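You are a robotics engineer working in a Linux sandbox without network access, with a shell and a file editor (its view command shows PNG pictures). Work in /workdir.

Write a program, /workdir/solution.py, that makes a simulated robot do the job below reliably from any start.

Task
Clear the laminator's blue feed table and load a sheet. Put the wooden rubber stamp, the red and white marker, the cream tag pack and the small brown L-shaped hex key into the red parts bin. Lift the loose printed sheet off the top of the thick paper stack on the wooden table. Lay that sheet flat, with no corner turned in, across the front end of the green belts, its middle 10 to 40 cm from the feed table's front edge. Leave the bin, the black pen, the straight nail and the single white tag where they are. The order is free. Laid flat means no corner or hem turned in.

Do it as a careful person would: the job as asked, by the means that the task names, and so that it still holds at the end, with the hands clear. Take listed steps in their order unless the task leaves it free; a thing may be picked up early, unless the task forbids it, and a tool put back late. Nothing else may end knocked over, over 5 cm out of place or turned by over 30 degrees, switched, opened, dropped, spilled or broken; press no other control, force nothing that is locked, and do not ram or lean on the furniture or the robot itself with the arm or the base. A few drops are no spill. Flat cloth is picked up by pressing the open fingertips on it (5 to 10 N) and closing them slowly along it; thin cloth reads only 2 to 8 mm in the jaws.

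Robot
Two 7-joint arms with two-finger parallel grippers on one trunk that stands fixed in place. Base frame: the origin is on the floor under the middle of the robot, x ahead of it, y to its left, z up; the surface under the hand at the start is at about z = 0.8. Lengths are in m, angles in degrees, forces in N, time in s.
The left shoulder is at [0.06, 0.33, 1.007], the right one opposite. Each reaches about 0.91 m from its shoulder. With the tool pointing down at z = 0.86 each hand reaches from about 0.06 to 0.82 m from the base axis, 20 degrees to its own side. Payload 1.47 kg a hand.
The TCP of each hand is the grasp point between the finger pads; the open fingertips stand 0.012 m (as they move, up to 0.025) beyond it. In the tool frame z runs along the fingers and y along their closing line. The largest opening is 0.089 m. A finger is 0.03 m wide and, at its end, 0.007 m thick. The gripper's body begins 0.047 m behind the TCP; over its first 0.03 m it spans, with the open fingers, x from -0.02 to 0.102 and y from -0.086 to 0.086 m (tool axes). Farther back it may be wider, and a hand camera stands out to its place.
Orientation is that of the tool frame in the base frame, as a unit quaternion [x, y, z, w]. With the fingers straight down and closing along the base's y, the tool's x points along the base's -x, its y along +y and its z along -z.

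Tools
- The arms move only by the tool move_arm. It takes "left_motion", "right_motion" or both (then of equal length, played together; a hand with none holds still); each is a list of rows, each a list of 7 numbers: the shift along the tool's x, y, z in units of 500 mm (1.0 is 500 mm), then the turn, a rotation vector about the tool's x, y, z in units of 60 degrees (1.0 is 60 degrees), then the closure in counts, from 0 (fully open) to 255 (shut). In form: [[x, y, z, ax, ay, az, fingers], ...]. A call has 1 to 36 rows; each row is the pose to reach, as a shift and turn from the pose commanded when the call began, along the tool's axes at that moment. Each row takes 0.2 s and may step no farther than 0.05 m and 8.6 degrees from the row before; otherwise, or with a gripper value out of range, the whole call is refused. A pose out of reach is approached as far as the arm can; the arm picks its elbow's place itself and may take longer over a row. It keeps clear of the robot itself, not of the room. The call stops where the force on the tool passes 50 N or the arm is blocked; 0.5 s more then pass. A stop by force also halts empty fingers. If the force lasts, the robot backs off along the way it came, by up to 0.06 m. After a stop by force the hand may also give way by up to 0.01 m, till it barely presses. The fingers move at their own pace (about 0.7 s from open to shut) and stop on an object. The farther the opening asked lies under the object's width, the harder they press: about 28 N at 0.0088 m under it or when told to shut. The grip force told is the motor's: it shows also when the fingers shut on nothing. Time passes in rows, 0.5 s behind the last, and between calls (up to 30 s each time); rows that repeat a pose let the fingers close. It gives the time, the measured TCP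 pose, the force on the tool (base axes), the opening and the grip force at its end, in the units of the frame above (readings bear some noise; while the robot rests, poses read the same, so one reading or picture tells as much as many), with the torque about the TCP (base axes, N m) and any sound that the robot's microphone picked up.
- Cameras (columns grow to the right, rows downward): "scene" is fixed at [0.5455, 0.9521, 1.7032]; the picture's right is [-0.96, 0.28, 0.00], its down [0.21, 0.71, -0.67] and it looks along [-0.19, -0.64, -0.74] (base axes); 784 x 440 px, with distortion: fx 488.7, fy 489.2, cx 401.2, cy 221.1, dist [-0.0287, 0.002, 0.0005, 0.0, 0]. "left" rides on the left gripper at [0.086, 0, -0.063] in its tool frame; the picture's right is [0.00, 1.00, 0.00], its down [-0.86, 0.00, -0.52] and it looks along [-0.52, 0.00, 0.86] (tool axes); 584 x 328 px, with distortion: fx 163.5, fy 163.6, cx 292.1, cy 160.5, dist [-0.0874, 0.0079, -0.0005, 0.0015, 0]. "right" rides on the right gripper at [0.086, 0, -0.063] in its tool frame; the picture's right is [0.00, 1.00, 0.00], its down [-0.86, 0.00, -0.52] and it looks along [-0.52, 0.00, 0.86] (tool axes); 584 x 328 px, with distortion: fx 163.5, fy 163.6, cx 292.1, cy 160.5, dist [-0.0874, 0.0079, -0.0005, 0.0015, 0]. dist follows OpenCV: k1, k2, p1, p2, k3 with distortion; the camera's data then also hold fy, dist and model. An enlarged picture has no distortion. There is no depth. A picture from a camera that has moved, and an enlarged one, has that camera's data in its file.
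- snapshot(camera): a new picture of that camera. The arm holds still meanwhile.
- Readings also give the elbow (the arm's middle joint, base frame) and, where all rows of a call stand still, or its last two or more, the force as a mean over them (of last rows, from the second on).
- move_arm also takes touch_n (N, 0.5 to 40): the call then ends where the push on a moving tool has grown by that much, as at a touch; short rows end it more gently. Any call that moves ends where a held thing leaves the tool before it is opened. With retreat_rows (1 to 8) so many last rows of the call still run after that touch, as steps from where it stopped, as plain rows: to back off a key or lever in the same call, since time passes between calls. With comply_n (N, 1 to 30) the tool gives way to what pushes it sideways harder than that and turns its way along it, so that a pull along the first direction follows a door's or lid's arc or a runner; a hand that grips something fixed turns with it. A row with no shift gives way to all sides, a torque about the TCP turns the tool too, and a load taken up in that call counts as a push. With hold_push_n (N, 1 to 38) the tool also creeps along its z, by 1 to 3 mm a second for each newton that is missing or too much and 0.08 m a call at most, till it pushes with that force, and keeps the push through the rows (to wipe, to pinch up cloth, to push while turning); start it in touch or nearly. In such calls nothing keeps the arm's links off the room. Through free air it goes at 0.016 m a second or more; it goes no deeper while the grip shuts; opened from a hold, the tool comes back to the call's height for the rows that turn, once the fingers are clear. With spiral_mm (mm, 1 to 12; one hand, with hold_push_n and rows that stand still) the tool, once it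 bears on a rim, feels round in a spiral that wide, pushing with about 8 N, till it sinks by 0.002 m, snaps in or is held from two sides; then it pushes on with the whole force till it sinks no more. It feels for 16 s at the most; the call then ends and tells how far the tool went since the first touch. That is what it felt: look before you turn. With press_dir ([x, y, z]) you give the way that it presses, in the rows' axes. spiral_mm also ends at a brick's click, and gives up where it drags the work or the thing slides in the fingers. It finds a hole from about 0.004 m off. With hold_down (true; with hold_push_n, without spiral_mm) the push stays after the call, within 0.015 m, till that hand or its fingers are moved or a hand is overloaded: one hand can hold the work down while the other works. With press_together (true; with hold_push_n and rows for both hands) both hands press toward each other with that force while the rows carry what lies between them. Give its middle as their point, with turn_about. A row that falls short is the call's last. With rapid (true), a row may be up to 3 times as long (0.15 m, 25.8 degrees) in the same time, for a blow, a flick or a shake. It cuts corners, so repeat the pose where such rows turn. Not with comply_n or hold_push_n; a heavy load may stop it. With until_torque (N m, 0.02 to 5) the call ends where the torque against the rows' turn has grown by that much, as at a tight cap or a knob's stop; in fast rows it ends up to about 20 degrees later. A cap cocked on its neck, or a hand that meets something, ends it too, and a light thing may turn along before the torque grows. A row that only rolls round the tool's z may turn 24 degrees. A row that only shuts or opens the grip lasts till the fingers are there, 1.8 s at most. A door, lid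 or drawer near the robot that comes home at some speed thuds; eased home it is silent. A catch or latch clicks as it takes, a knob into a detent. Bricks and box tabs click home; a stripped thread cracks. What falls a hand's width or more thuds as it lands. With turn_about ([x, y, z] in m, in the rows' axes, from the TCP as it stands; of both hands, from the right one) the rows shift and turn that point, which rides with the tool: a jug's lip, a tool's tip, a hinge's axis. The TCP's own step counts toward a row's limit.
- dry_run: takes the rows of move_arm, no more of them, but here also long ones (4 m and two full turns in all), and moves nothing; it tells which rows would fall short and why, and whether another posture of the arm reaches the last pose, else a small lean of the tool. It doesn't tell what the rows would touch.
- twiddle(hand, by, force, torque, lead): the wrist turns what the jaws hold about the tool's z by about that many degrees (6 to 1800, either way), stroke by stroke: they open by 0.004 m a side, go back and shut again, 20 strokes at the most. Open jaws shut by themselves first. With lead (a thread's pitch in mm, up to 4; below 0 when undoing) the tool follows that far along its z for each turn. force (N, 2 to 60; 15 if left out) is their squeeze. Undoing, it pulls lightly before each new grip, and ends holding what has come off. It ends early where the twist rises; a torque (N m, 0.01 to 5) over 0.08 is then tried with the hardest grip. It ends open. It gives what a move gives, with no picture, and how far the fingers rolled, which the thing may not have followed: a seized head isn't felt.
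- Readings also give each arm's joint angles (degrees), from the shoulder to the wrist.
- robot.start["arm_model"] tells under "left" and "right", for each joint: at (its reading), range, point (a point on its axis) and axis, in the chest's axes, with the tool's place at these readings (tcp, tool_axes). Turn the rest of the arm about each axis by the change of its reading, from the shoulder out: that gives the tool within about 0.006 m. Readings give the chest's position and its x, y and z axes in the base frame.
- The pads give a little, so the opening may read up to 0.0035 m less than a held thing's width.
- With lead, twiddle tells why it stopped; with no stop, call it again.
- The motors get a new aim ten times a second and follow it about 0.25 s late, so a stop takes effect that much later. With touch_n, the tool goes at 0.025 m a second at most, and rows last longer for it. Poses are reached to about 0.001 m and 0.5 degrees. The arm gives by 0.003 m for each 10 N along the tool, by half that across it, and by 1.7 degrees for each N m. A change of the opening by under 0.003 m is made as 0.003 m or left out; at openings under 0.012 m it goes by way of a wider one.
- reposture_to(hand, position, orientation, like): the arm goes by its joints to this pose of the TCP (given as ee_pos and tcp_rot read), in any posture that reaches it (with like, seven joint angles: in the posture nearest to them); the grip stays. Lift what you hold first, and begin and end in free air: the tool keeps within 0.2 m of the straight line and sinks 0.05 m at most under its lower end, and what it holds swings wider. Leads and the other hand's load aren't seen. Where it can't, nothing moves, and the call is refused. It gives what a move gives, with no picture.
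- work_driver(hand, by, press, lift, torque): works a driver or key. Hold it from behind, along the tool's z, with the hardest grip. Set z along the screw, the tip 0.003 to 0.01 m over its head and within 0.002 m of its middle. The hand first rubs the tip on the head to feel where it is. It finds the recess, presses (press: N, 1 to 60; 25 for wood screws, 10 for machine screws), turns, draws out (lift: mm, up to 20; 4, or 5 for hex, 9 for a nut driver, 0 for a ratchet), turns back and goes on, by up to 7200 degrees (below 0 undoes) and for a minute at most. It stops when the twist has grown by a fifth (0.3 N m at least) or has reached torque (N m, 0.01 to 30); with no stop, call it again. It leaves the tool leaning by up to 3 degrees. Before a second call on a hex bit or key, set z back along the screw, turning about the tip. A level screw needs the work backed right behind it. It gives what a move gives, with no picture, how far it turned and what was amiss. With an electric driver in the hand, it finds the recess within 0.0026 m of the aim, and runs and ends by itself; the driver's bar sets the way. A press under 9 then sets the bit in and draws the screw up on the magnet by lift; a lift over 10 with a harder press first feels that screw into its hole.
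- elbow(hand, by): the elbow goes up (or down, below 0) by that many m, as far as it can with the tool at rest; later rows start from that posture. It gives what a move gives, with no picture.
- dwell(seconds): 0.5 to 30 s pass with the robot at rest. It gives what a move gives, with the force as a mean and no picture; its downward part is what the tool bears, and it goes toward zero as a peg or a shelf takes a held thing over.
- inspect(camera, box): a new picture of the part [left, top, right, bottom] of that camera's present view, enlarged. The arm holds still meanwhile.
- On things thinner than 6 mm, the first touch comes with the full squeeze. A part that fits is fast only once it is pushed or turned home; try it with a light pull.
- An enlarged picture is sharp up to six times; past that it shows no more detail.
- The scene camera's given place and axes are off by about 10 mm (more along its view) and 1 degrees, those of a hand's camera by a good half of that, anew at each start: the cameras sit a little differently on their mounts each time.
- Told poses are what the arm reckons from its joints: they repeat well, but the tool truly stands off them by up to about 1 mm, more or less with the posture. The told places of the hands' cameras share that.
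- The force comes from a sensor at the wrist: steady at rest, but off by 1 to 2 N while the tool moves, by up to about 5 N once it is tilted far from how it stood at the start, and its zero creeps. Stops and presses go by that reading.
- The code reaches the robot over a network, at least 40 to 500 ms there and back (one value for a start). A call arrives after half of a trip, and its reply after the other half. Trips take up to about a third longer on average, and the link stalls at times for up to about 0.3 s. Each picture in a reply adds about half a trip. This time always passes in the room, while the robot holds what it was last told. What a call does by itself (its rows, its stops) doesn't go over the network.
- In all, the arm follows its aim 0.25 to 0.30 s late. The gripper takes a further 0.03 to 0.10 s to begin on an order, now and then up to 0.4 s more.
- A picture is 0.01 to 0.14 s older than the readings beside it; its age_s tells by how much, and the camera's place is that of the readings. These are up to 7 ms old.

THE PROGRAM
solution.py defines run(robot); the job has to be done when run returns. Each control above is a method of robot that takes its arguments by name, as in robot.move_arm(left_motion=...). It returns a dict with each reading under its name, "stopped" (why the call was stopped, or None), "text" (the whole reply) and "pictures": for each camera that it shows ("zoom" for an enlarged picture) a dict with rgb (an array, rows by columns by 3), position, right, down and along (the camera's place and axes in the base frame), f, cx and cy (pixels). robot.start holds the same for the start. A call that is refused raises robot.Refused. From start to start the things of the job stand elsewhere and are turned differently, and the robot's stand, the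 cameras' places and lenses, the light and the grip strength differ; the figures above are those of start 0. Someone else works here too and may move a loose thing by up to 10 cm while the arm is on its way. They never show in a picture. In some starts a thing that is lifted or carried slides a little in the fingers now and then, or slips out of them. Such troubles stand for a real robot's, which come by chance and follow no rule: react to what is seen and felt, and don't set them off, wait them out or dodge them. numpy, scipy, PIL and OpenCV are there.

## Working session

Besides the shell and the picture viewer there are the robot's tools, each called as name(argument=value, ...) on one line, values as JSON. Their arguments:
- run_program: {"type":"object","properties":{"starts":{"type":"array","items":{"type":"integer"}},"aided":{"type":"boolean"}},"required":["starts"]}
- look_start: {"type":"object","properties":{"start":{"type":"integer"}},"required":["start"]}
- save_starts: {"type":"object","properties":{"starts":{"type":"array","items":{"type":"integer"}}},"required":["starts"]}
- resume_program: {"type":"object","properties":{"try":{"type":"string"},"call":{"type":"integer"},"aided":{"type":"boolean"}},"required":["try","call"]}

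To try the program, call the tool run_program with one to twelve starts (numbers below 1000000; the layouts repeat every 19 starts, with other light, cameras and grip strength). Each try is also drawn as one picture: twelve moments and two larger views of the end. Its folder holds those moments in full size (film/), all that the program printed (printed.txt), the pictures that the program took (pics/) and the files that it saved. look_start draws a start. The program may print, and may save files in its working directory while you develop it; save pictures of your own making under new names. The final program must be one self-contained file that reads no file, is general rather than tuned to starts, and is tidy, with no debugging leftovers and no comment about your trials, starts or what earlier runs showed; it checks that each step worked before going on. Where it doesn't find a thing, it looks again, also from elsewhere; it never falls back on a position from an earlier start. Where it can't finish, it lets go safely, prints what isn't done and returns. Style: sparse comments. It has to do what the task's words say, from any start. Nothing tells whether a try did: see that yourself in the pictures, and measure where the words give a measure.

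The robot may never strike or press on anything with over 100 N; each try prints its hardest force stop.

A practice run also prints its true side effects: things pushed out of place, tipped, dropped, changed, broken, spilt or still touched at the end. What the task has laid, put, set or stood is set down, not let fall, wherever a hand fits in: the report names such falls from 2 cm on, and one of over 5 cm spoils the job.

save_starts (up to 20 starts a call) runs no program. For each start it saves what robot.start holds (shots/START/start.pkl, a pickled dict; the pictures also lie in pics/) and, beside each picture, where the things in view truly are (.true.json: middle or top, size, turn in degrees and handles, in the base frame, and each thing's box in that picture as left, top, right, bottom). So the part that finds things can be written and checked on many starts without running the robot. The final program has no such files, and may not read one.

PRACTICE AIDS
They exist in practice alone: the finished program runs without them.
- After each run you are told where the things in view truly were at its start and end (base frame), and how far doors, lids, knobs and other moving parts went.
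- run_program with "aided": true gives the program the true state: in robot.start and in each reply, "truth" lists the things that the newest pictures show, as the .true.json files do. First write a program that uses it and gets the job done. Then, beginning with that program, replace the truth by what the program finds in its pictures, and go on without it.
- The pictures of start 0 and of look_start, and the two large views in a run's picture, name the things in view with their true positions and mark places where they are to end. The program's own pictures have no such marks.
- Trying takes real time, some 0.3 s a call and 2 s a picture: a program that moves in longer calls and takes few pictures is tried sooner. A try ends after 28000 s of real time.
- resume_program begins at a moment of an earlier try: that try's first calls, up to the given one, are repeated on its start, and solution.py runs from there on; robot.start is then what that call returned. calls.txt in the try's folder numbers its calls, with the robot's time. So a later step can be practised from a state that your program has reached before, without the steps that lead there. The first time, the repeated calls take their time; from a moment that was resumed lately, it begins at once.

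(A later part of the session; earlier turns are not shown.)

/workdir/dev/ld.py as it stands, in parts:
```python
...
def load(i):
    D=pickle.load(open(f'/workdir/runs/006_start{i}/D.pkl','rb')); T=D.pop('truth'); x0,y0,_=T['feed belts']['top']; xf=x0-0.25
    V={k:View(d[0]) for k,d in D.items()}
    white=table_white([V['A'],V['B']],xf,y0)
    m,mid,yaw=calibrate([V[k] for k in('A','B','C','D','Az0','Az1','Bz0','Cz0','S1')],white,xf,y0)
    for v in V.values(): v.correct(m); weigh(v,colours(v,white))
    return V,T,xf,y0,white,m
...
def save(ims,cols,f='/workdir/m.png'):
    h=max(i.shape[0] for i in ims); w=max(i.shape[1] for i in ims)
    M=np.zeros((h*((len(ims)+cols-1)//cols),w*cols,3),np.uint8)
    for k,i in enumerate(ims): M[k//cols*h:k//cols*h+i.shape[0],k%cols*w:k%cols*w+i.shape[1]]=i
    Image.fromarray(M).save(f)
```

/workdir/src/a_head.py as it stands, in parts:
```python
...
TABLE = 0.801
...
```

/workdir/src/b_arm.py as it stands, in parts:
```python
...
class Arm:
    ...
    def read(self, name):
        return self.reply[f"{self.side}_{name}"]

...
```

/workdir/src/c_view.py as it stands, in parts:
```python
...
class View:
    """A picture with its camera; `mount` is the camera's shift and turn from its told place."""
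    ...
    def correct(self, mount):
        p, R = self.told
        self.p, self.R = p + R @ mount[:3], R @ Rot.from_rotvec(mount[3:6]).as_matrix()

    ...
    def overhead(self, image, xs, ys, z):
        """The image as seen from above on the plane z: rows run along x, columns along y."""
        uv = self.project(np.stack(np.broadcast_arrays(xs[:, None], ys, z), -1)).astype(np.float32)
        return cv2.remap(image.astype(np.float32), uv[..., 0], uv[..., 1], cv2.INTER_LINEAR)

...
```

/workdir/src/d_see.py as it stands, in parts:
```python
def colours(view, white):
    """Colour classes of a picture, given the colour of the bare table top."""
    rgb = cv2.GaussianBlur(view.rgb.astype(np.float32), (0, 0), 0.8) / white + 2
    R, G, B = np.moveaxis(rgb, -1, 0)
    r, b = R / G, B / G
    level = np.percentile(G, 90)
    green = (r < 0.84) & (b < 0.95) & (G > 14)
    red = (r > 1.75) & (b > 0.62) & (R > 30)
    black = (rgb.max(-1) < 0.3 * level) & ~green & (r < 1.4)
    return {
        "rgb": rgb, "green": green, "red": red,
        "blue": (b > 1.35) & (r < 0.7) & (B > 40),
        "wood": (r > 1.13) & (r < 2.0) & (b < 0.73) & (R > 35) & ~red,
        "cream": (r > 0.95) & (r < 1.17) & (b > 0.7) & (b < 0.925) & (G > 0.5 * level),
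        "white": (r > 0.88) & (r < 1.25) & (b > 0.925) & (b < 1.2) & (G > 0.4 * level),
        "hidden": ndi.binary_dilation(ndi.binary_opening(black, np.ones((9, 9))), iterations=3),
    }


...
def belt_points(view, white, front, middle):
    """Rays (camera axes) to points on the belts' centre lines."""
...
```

View /workdir/m.png

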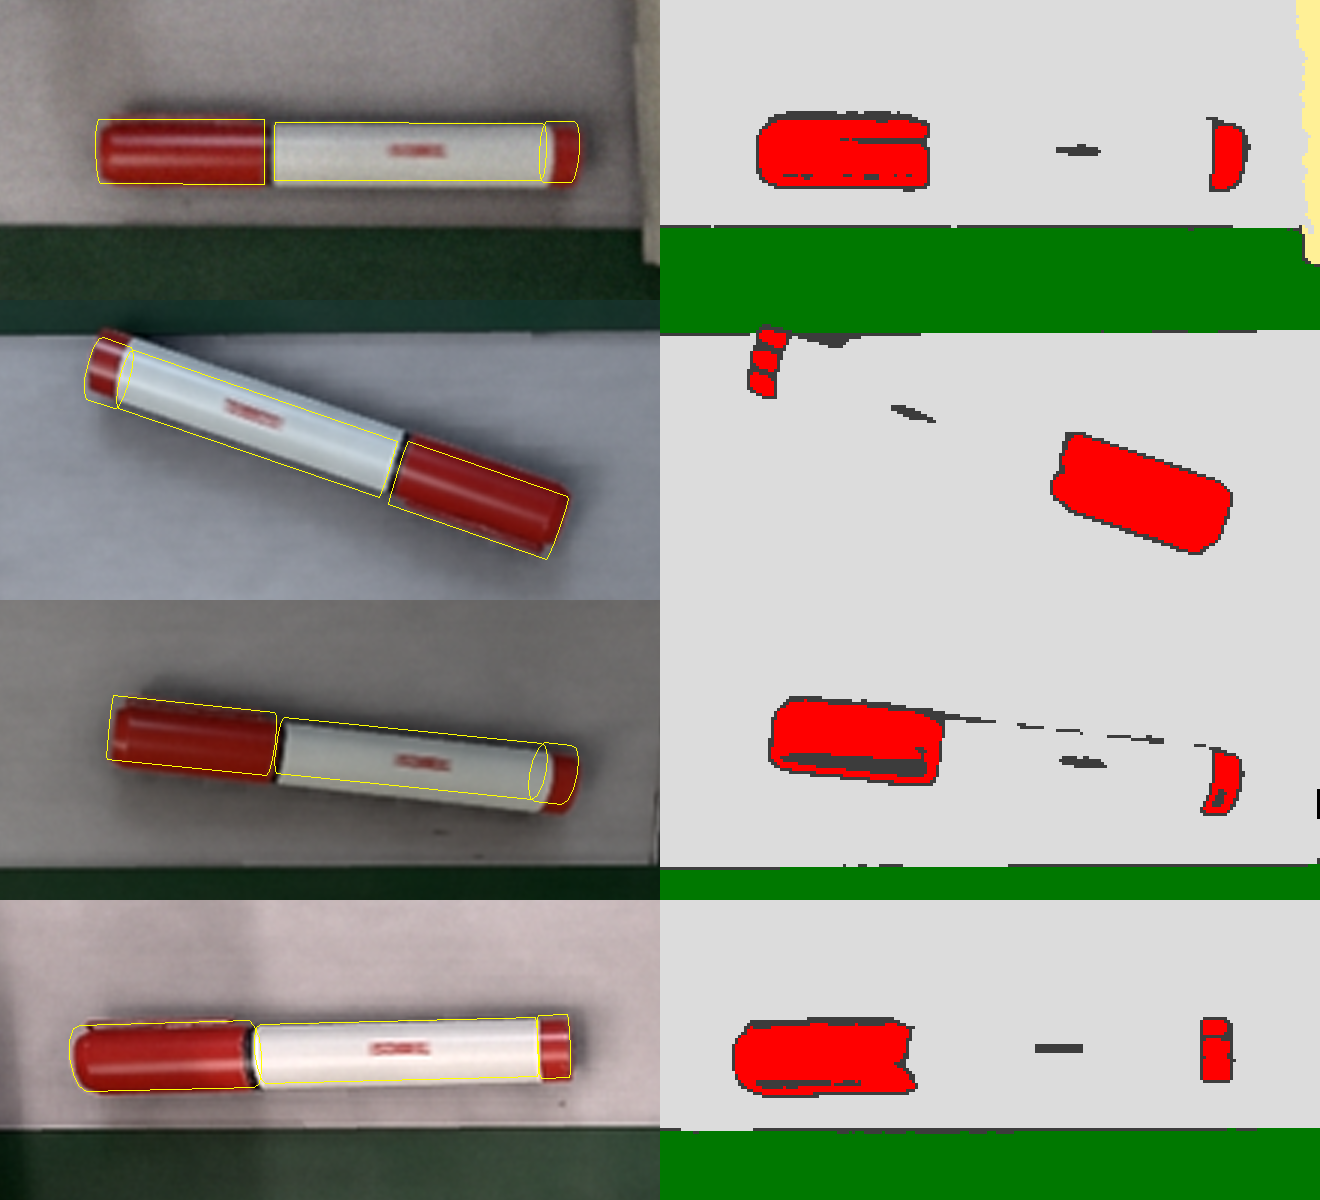

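View /workdir/m2.png

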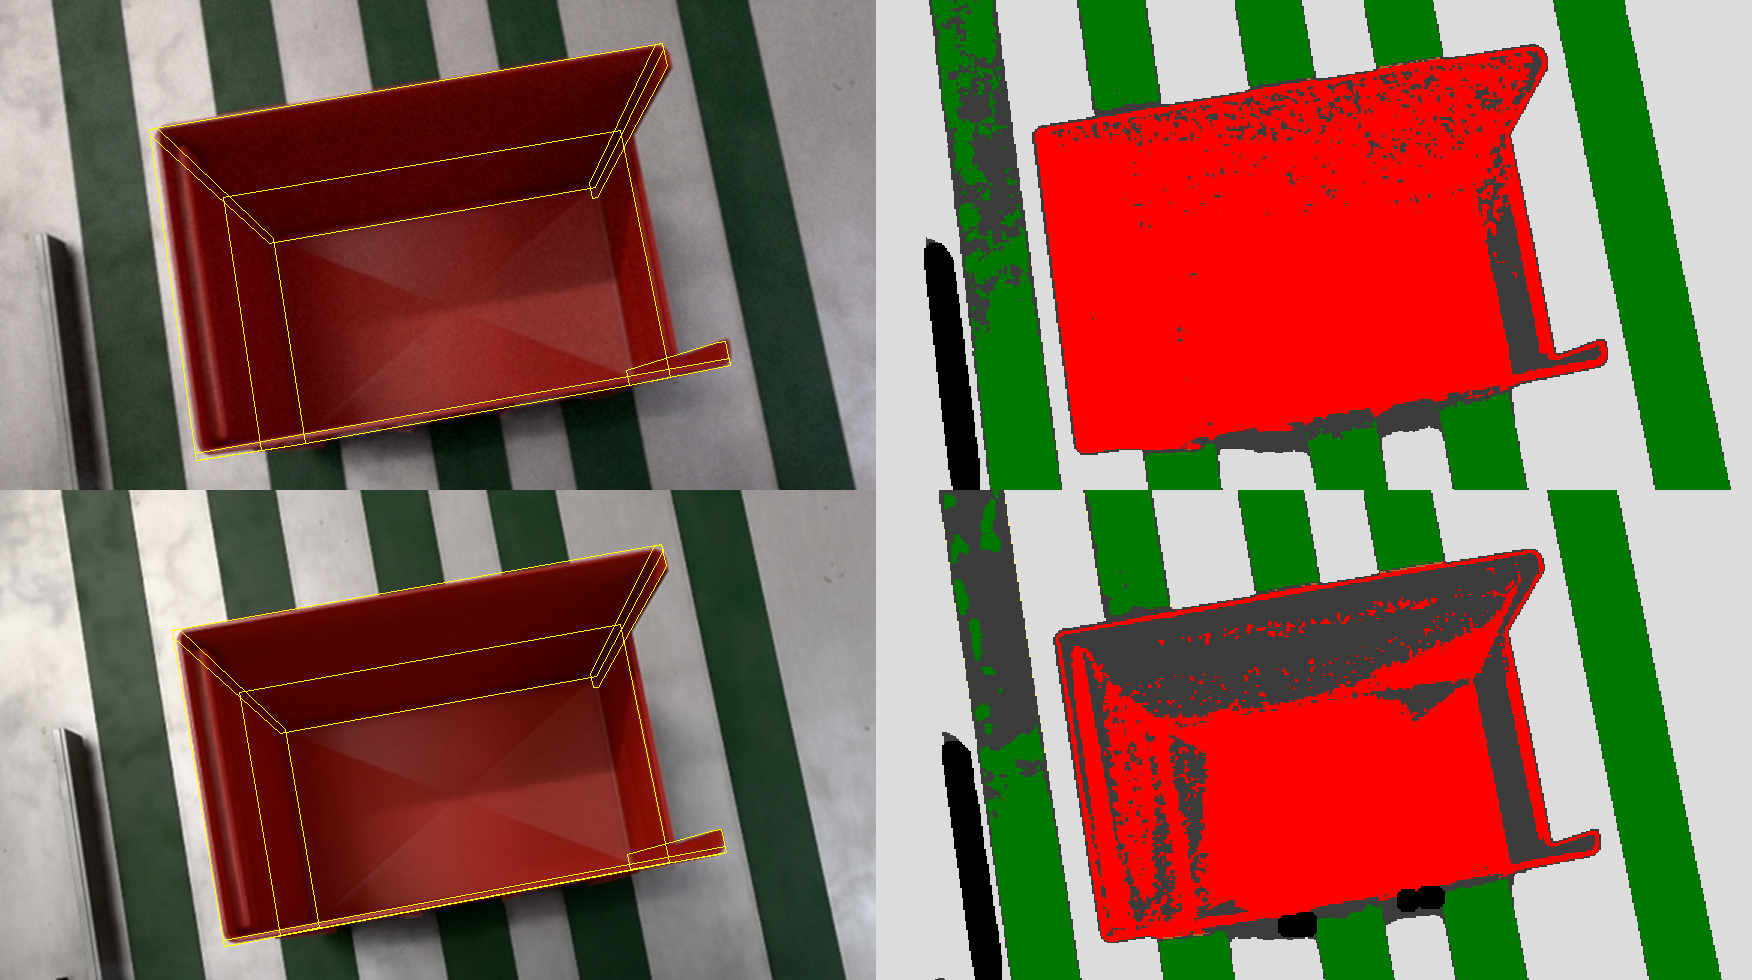

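```bash
cd /workdir; python3 - <<'EOF'
s=open('src/d_see.py').read()
s=s.replace('red = (r > 1.75) & (b > 0.62) & (R > 30)','red = ((r > 1.6) & (b > 0.7) | (r > 2.4)) & (R > 26)')
s=s.replace('(r > 1.13) & (r < 2.0) & (b < 0.73) & (R > 35) & ~red','(r > 1.13) & (b < 0.73) & (R > 30) & ~red')
open('src/d_see.py','w').write(s)
EOF
cat > dev/g.py <<'EOF'
exec(open('/workdir/dev/ld.py').read())
def cal2(views,white,front,middle,free):
    for v in views: v.correct(np.zeros(6))
    rays, ys = zip(*[belt_points(view, white, front, middle) for view in views])
    lines=middle+0.002+np.array([-0.222,-0.09,0,0.107,0.209])
    nearest = [np.abs(y[:, None] - lines).argmin(1) for y in ys]
    def misfit(a,per=False):
        errors = [a[:3] / 0.006, a[3:6] / 0.01, a[6:7] / 0.05,a[7:10]/free]
        for view, d, k in zip(views, rays, nearest):
            view.correct(a[:6])
            r2=((d[:,:2]/d[:,2:])**2).sum(1,keepdims=True)
            d=d*np.c_[(1+a[7]+(a[8]*r2 if view.dist.any() else 0*r2))*[1,1+a[9]],np.ones(len(d))]
            d = d @ view.R.T
            points = view.p + d * (TABLE - view.p[2]) / d[:, 2:]
            noise = 0.0005 + 0.5 * np.linalg.norm(points - view.p, axis=1) / view.focal[0]
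            errors.append((points[:, 1] - a[10:][k] - a[6] * (points[:, 0] - front)) / (0.001 if per else noise))
        return errors[4:] if per else np.concatenate(errors)
    r=least_squares(misfit, np.r_[np.zeros(10), lines], loss="soft_l1", f_scale=0.5, x_scale=0.001)
    return r.x,r.cost,[np.median(abs(e)) for e in misfit(r.x,True)]
for i in (0,1,2,5,8,13,14,16):
    V,T,xf,y0,white,m=load(i)
    vs=[V[k] for k in('A','B','C','D','S1','Az0','Az1','Bz0','Cz0')]
    for free in (np.array([1e-6,1e-6,1e-6]),np.array([0.01,1e-6,1e-6]),np.array([0.01,0.01,0.003])):
        a,c,e=cal2(vs,white,xf,y0,free); print(i,a[:10]*1000,(a[10:]-y0)*1000,'%.0f'%c,np.array(e)*10)
EOF
python3 dev/g.py
```

```text
0 [ 2.6 -0.8 -0.6 -1.9  1.6  0.3 -4.9  0.   0.   0. ] [-220.4  -88.5    1.3  108.8  211.1] 53 [5.8 2.5 2.8 1.8 2.7 4.1 2.6 3.  4.7]
0 [ 2.6 -0.6 -0.  -1.4  1.4  0.  -4.7  1.5  0.   0. ] [-220.5  -88.5    1.3  108.8  211. ] 53 [5.8 2.5 2.6 1.8 2.7 4.  2.6 2.9 4.5]
0 [ 2.6 -0.3 -0.5 -0.6  1.7 -0.6 -4.1 -0.4  1.6  2.3] [-221.   -88.8    1.1  108.6  211. ] 50 [6.2 3.2 2.7 1.6 2.2 4.1 2.6 2.6 2.9]
1 [11.6  1.1  2.6  1.8 -2.1  8.5 -4.3  0.   0.   0. ] [-221.3  -89.3    0.7  108.4  210.8] 45 [5.8 2.9 3.1 2.2 2.4 3.  1.3 3.8 4. ]
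1 [11.7  1.6  4.1  3.1 -2.8  7.6 -3.7  4.4  0.   0. ] [-221.7  -89.5    0.5  108.2  210.7] 43 [5.5 2.6 3.  2.4 2.4 2.8 1.4 3.5 3.7]
1 [11.5  2.   3.7  4.1 -2.2  6.8 -2.7  2.4  1.4  2.8] [-222.3  -89.9    0.2  108.   210.6] 40 [5.4 2.9 2.9 1.7 2.2 2.6 1.6 3.1 2.9]
2 [-0.3 -4.   3.3 -1.9  5.5  2.4 -7.   0.   0.   0. ] [-219.7  -88.1    1.7  109.1  211.6] 47 [5.9 3.7 2.7 2.9 2.9 2.4 2.9 4.1 4.1]
2 [-0.2 -3.4  5.  -0.4  4.7  1.4 -6.2  5.5  0.   0. ] [-220.1  -88.3    1.5  108.9  211.4] 45 [6.  3.5 3.  2.8 2.6 2.3 3.  4.  3.4]
2 [-0.2 -3.1  4.7  0.2  5.   0.9 -5.7  3.6  1.5  1.9] [-220.5  -88.5    1.3  108.8  211.4] 43 [6.7 3.8 2.8 2.4 2.3 2.4 3.  3.7 2.1]
5 [ -4.   -4.7 -14.6 -21.5   8.1   8.2  -4.5   0.    0.    0. ] [-219.   -87.2    2.5  109.7  212.2] 37 [6.4 2.4 2.9 2.5 2.6 1.4 2.6 4.4 3.1]
5 [ -4.   -4.5 -14.  -21.    7.9   7.8  -4.2   1.7   0.    0. ] [-219.1  -87.3    2.4  109.6  212.1] 37 [6.4 2.4 2.9 2.3 2.5 1.4 2.6 4.5 3. ]
5 [ -4.   -4.3 -14.1 -20.7   8.1   7.2  -3.6   0.1   1.9   1.7] [-219.4  -87.5    2.2  109.5  212.1] 35 [6.8 2.7 2.3 2.2 2.3 1.8 2.6 4.2 1.8]
8 [ 7.6 -3.6  1.9  5.5  8.6  0.7 -2.1  0.  -0.   0. ] [-221.1  -89.2    0.6  108.2  210.2] 89 [6.  4.  3.4 1.7 2.8 4.2 3.3 3.8 4. ]
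8 [ 7.7 -3.4  2.4  5.9  8.3  0.4 -1.9  1.5 -0.   0. ] [-221.2  -89.2    0.5  108.1  210.1] 89 [5.9 4.  3.4 1.9 2.9 4.1 3.4 3.7 3.7]
8 [ 7.4 -2.7  2.2  7.9  9.  -1.2 -0.3  0.5  1.2  3.9] [-222.2  -89.9    0.   107.7  209.9] 83 [6.4 4.4 2.8 1.4 2.4 3.2 4.2 2.9 3. ]
13 [-0.3  5.7  6.9 -0.2 -1.  -3.2 -1.5  0.   0.   0. ] [-220.8  -89.2    0.4  107.7  209.8] 45 [7.8 2.2 2.6 1.7 3.1 3.4 3.1 3.  3.8]
13 [-0.3  5.8  7.1  0.1 -1.2 -3.4 -1.4  0.8  0.   0. ] [-220.8  -89.2    0.4  107.7  209.8] 45 [7.8 2.2 2.6 1.7 3.2 3.3 3.2 3.  3.7]
13 [-0.5  6.3  7.1  1.5 -0.8 -4.5 -0.2  0.1  1.1  2.7] [-221.6  -89.7    0.1  107.4  209.7] 43 [8.3 2.8 2.7 1.7 2.6 2.9 3.8 2.5 2.7]
14 [ 4.9 -2.6  8.6  1.   1.4  6.9 -2.3  0.   0.   0. ] [-220.8  -88.8    1.   108.5  211. ] 51 [6.4 3.2 3.3 1.9 2.4 3.5 2.  3.7 4.2]
14 [ 5.  -2.2  9.6  1.9  0.9  6.2 -1.8  3.2  0.   0. ] [-221.1  -89.     0.9  108.4  210.9] 51 [6.5 3.3 3.3 2.1 2.4 3.3 2.  3.7 4.1]
14 [ 4.8 -1.7  9.4  3.3  1.4  5.1 -0.7  1.7  1.3  3. ] [-221.8  -89.4    0.5  108.1  210.7] 47 [6.7 3.6 2.7 1.8 2.1 3.1 2.1 3.3 3.1]
16 [-0.8 -1.2  4.1 -2.  -1.5 11.4  0.   0.  -0.   0. ] [-221.6  -89.9   -0.2  107.4  209.7] 67 [6.4 3.3 3.6 1.6 2.4 3.5 2.7 3.7 3.8]
16 [-0.7 -1.   4.6 -1.5 -1.7 11.1  0.3  1.5 -0.   0. ] [-221.7  -89.9   -0.2  107.3  209.7] 66 [6.5 3.3 3.6 1.9 2.3 3.5 2.9 3.7 3.6]
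16 [-1.  -0.2  4.5  0.5 -1.2  9.4  1.9  1.3  0.6  3.5] [-222.7  -90.6   -0.7  106.9  209.5] 62 [6.  3.1 3.1 1.4 1.9 2.6 3.8 3.  3.1]
```

```bash
cd /workdir; cat > dev/g.py <<'EOF'
exec(open('/workdir/dev/ld.py').read())
ims=[]
xs, ys = np.arange(0.0, 1.0, 0.005), np.arange(-0.7, 0.9, 0.005)
for i in (16,17,18,3):
    s=pickle.load(open(f'/workdir/shots/{i}/start.pkl','rb'))
    print(s['left_ee_pos'],s['right_ee_pos'])
    for c in('left','right'):
        top=View(s['pictures'][c]).overhead(s['pictures'][c]['rgb'],xs,ys,TABLE)+2
        green = (top[..., 0] < 0.82 * top[..., 1]) & (top[..., 2] < 0.9 * top[..., 1]) & (top[..., 1] > 22)
        ims+=[top.clip(0,255).astype(np.uint8),np.dstack([ndi.binary_opening(green,np.ones((20,4)))*255,green*255,green*255]).astype(np.uint8)]
save(ims,4)
print({k:v for k,v in s['arm_model']['left'].items() if k=='range'})
for i in range(19):
    s=pickle.load(open(f'/workdir/shots/{i}/start.pkl','rb')); print(i,s['left_ee_pos'],s['right_ee_pos'],s['left_joint angles'][-1],s['right_joint angles'][-1])
EOF
python3 dev/g.py
```

```text
[0.3245, 0.3882, 1.286] [0.3192, 0.0302, 1.1589]
[0.2753, 0.2783, 1.1931] [0.3197, 0.0208, 1.1582]
[0.3216, 0.3326, 1.2416] [0.3203, 0.0111, 1.1895]
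[0.3039, 0.247, 1.2529] [0.3203, -0.0108, 1.2208]
{'range': [[-175.0, 175.0], [-116.0, 118.0], [-175.0, 175.0], [-3.0, 181.0], [-175.0, 175.0], [-95.0, 178.0], [-175.0, 175.0]]}
0 [0.3063, 0.2441, 1.283] [0.3857, -0.0698, 1.1943] -136.3 -141.7
1 [0.3009, 0.3522, 1.242] [0.3161, 0.0529, 1.192] 141.9 -123.6
2 [0.3323, 0.3214, 1.1793] [0.3187, -0.0306, 1.2418] -144.6 -131.3
3 [0.3039, 0.247, 1.2529] [0.3203, -0.0108, 1.2208] -141.4 -129.6
4 [0.267, 0.2853, 1.2556] [0.3202, 0.0144, 1.1989] -125.4 -127.3
5 [0.3566, 0.4983, 1.2261] [0.3913, 0.0163, 1.1585] 145.1 -133.5
6 [0.3739, 0.5008, 1.2358] [0.3195, 0.0177, 1.2068] 139.7 -126.8
7 [0.2611, 0.2916, 1.2563] [0.319, 0.0292, 1.1587] -116.4 -126.0
8 [0.32, 0.3345, 1.2405] [0.3199, -0.0199, 1.2442] -145.2 -130.4
9 [0.3383, 0.4382, 1.1939] [0.3196, -0.0097, 1.2135] 140.4 -129.4
10 [0.3015, 0.3902, 1.2541] [0.3206, 0.0101, 1.1967] 143.5 -127.7
11 [0.2774, 0.2766, 1.1971] [0.32, 0.0082, 1.2002] -131.8 -127.9
12 [0.3149, 0.2328, 1.2115] [0.3159, -0.0527, 1.2462] -150.1 -133.5
13 [0.298, 0.2536, 1.1889] [0.3197, -0.0176, 1.2088] -133.0 -130.5
14 [0.2523, 0.2993, 1.2843] [0.3434, -0.4077, 1.1584] -136.9 -142.1
15 [0.2663, 0.2864, 1.2526] [0.3189, -0.0314, 1.2086] -130.1 -132.0
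16 [0.3245, 0.3882, 1.286] [0.3192, 0.0302, 1.1589] 148.3 -126.0
17 [0.2753, 0.2783, 1.1931] [0.3197, 0.0208, 1.1582] -119.3 -127.0
18 [0.3216, 0.3326, 1.2416] [0.3203, 0.0111, 1.1895] -146.1 -127.7
```

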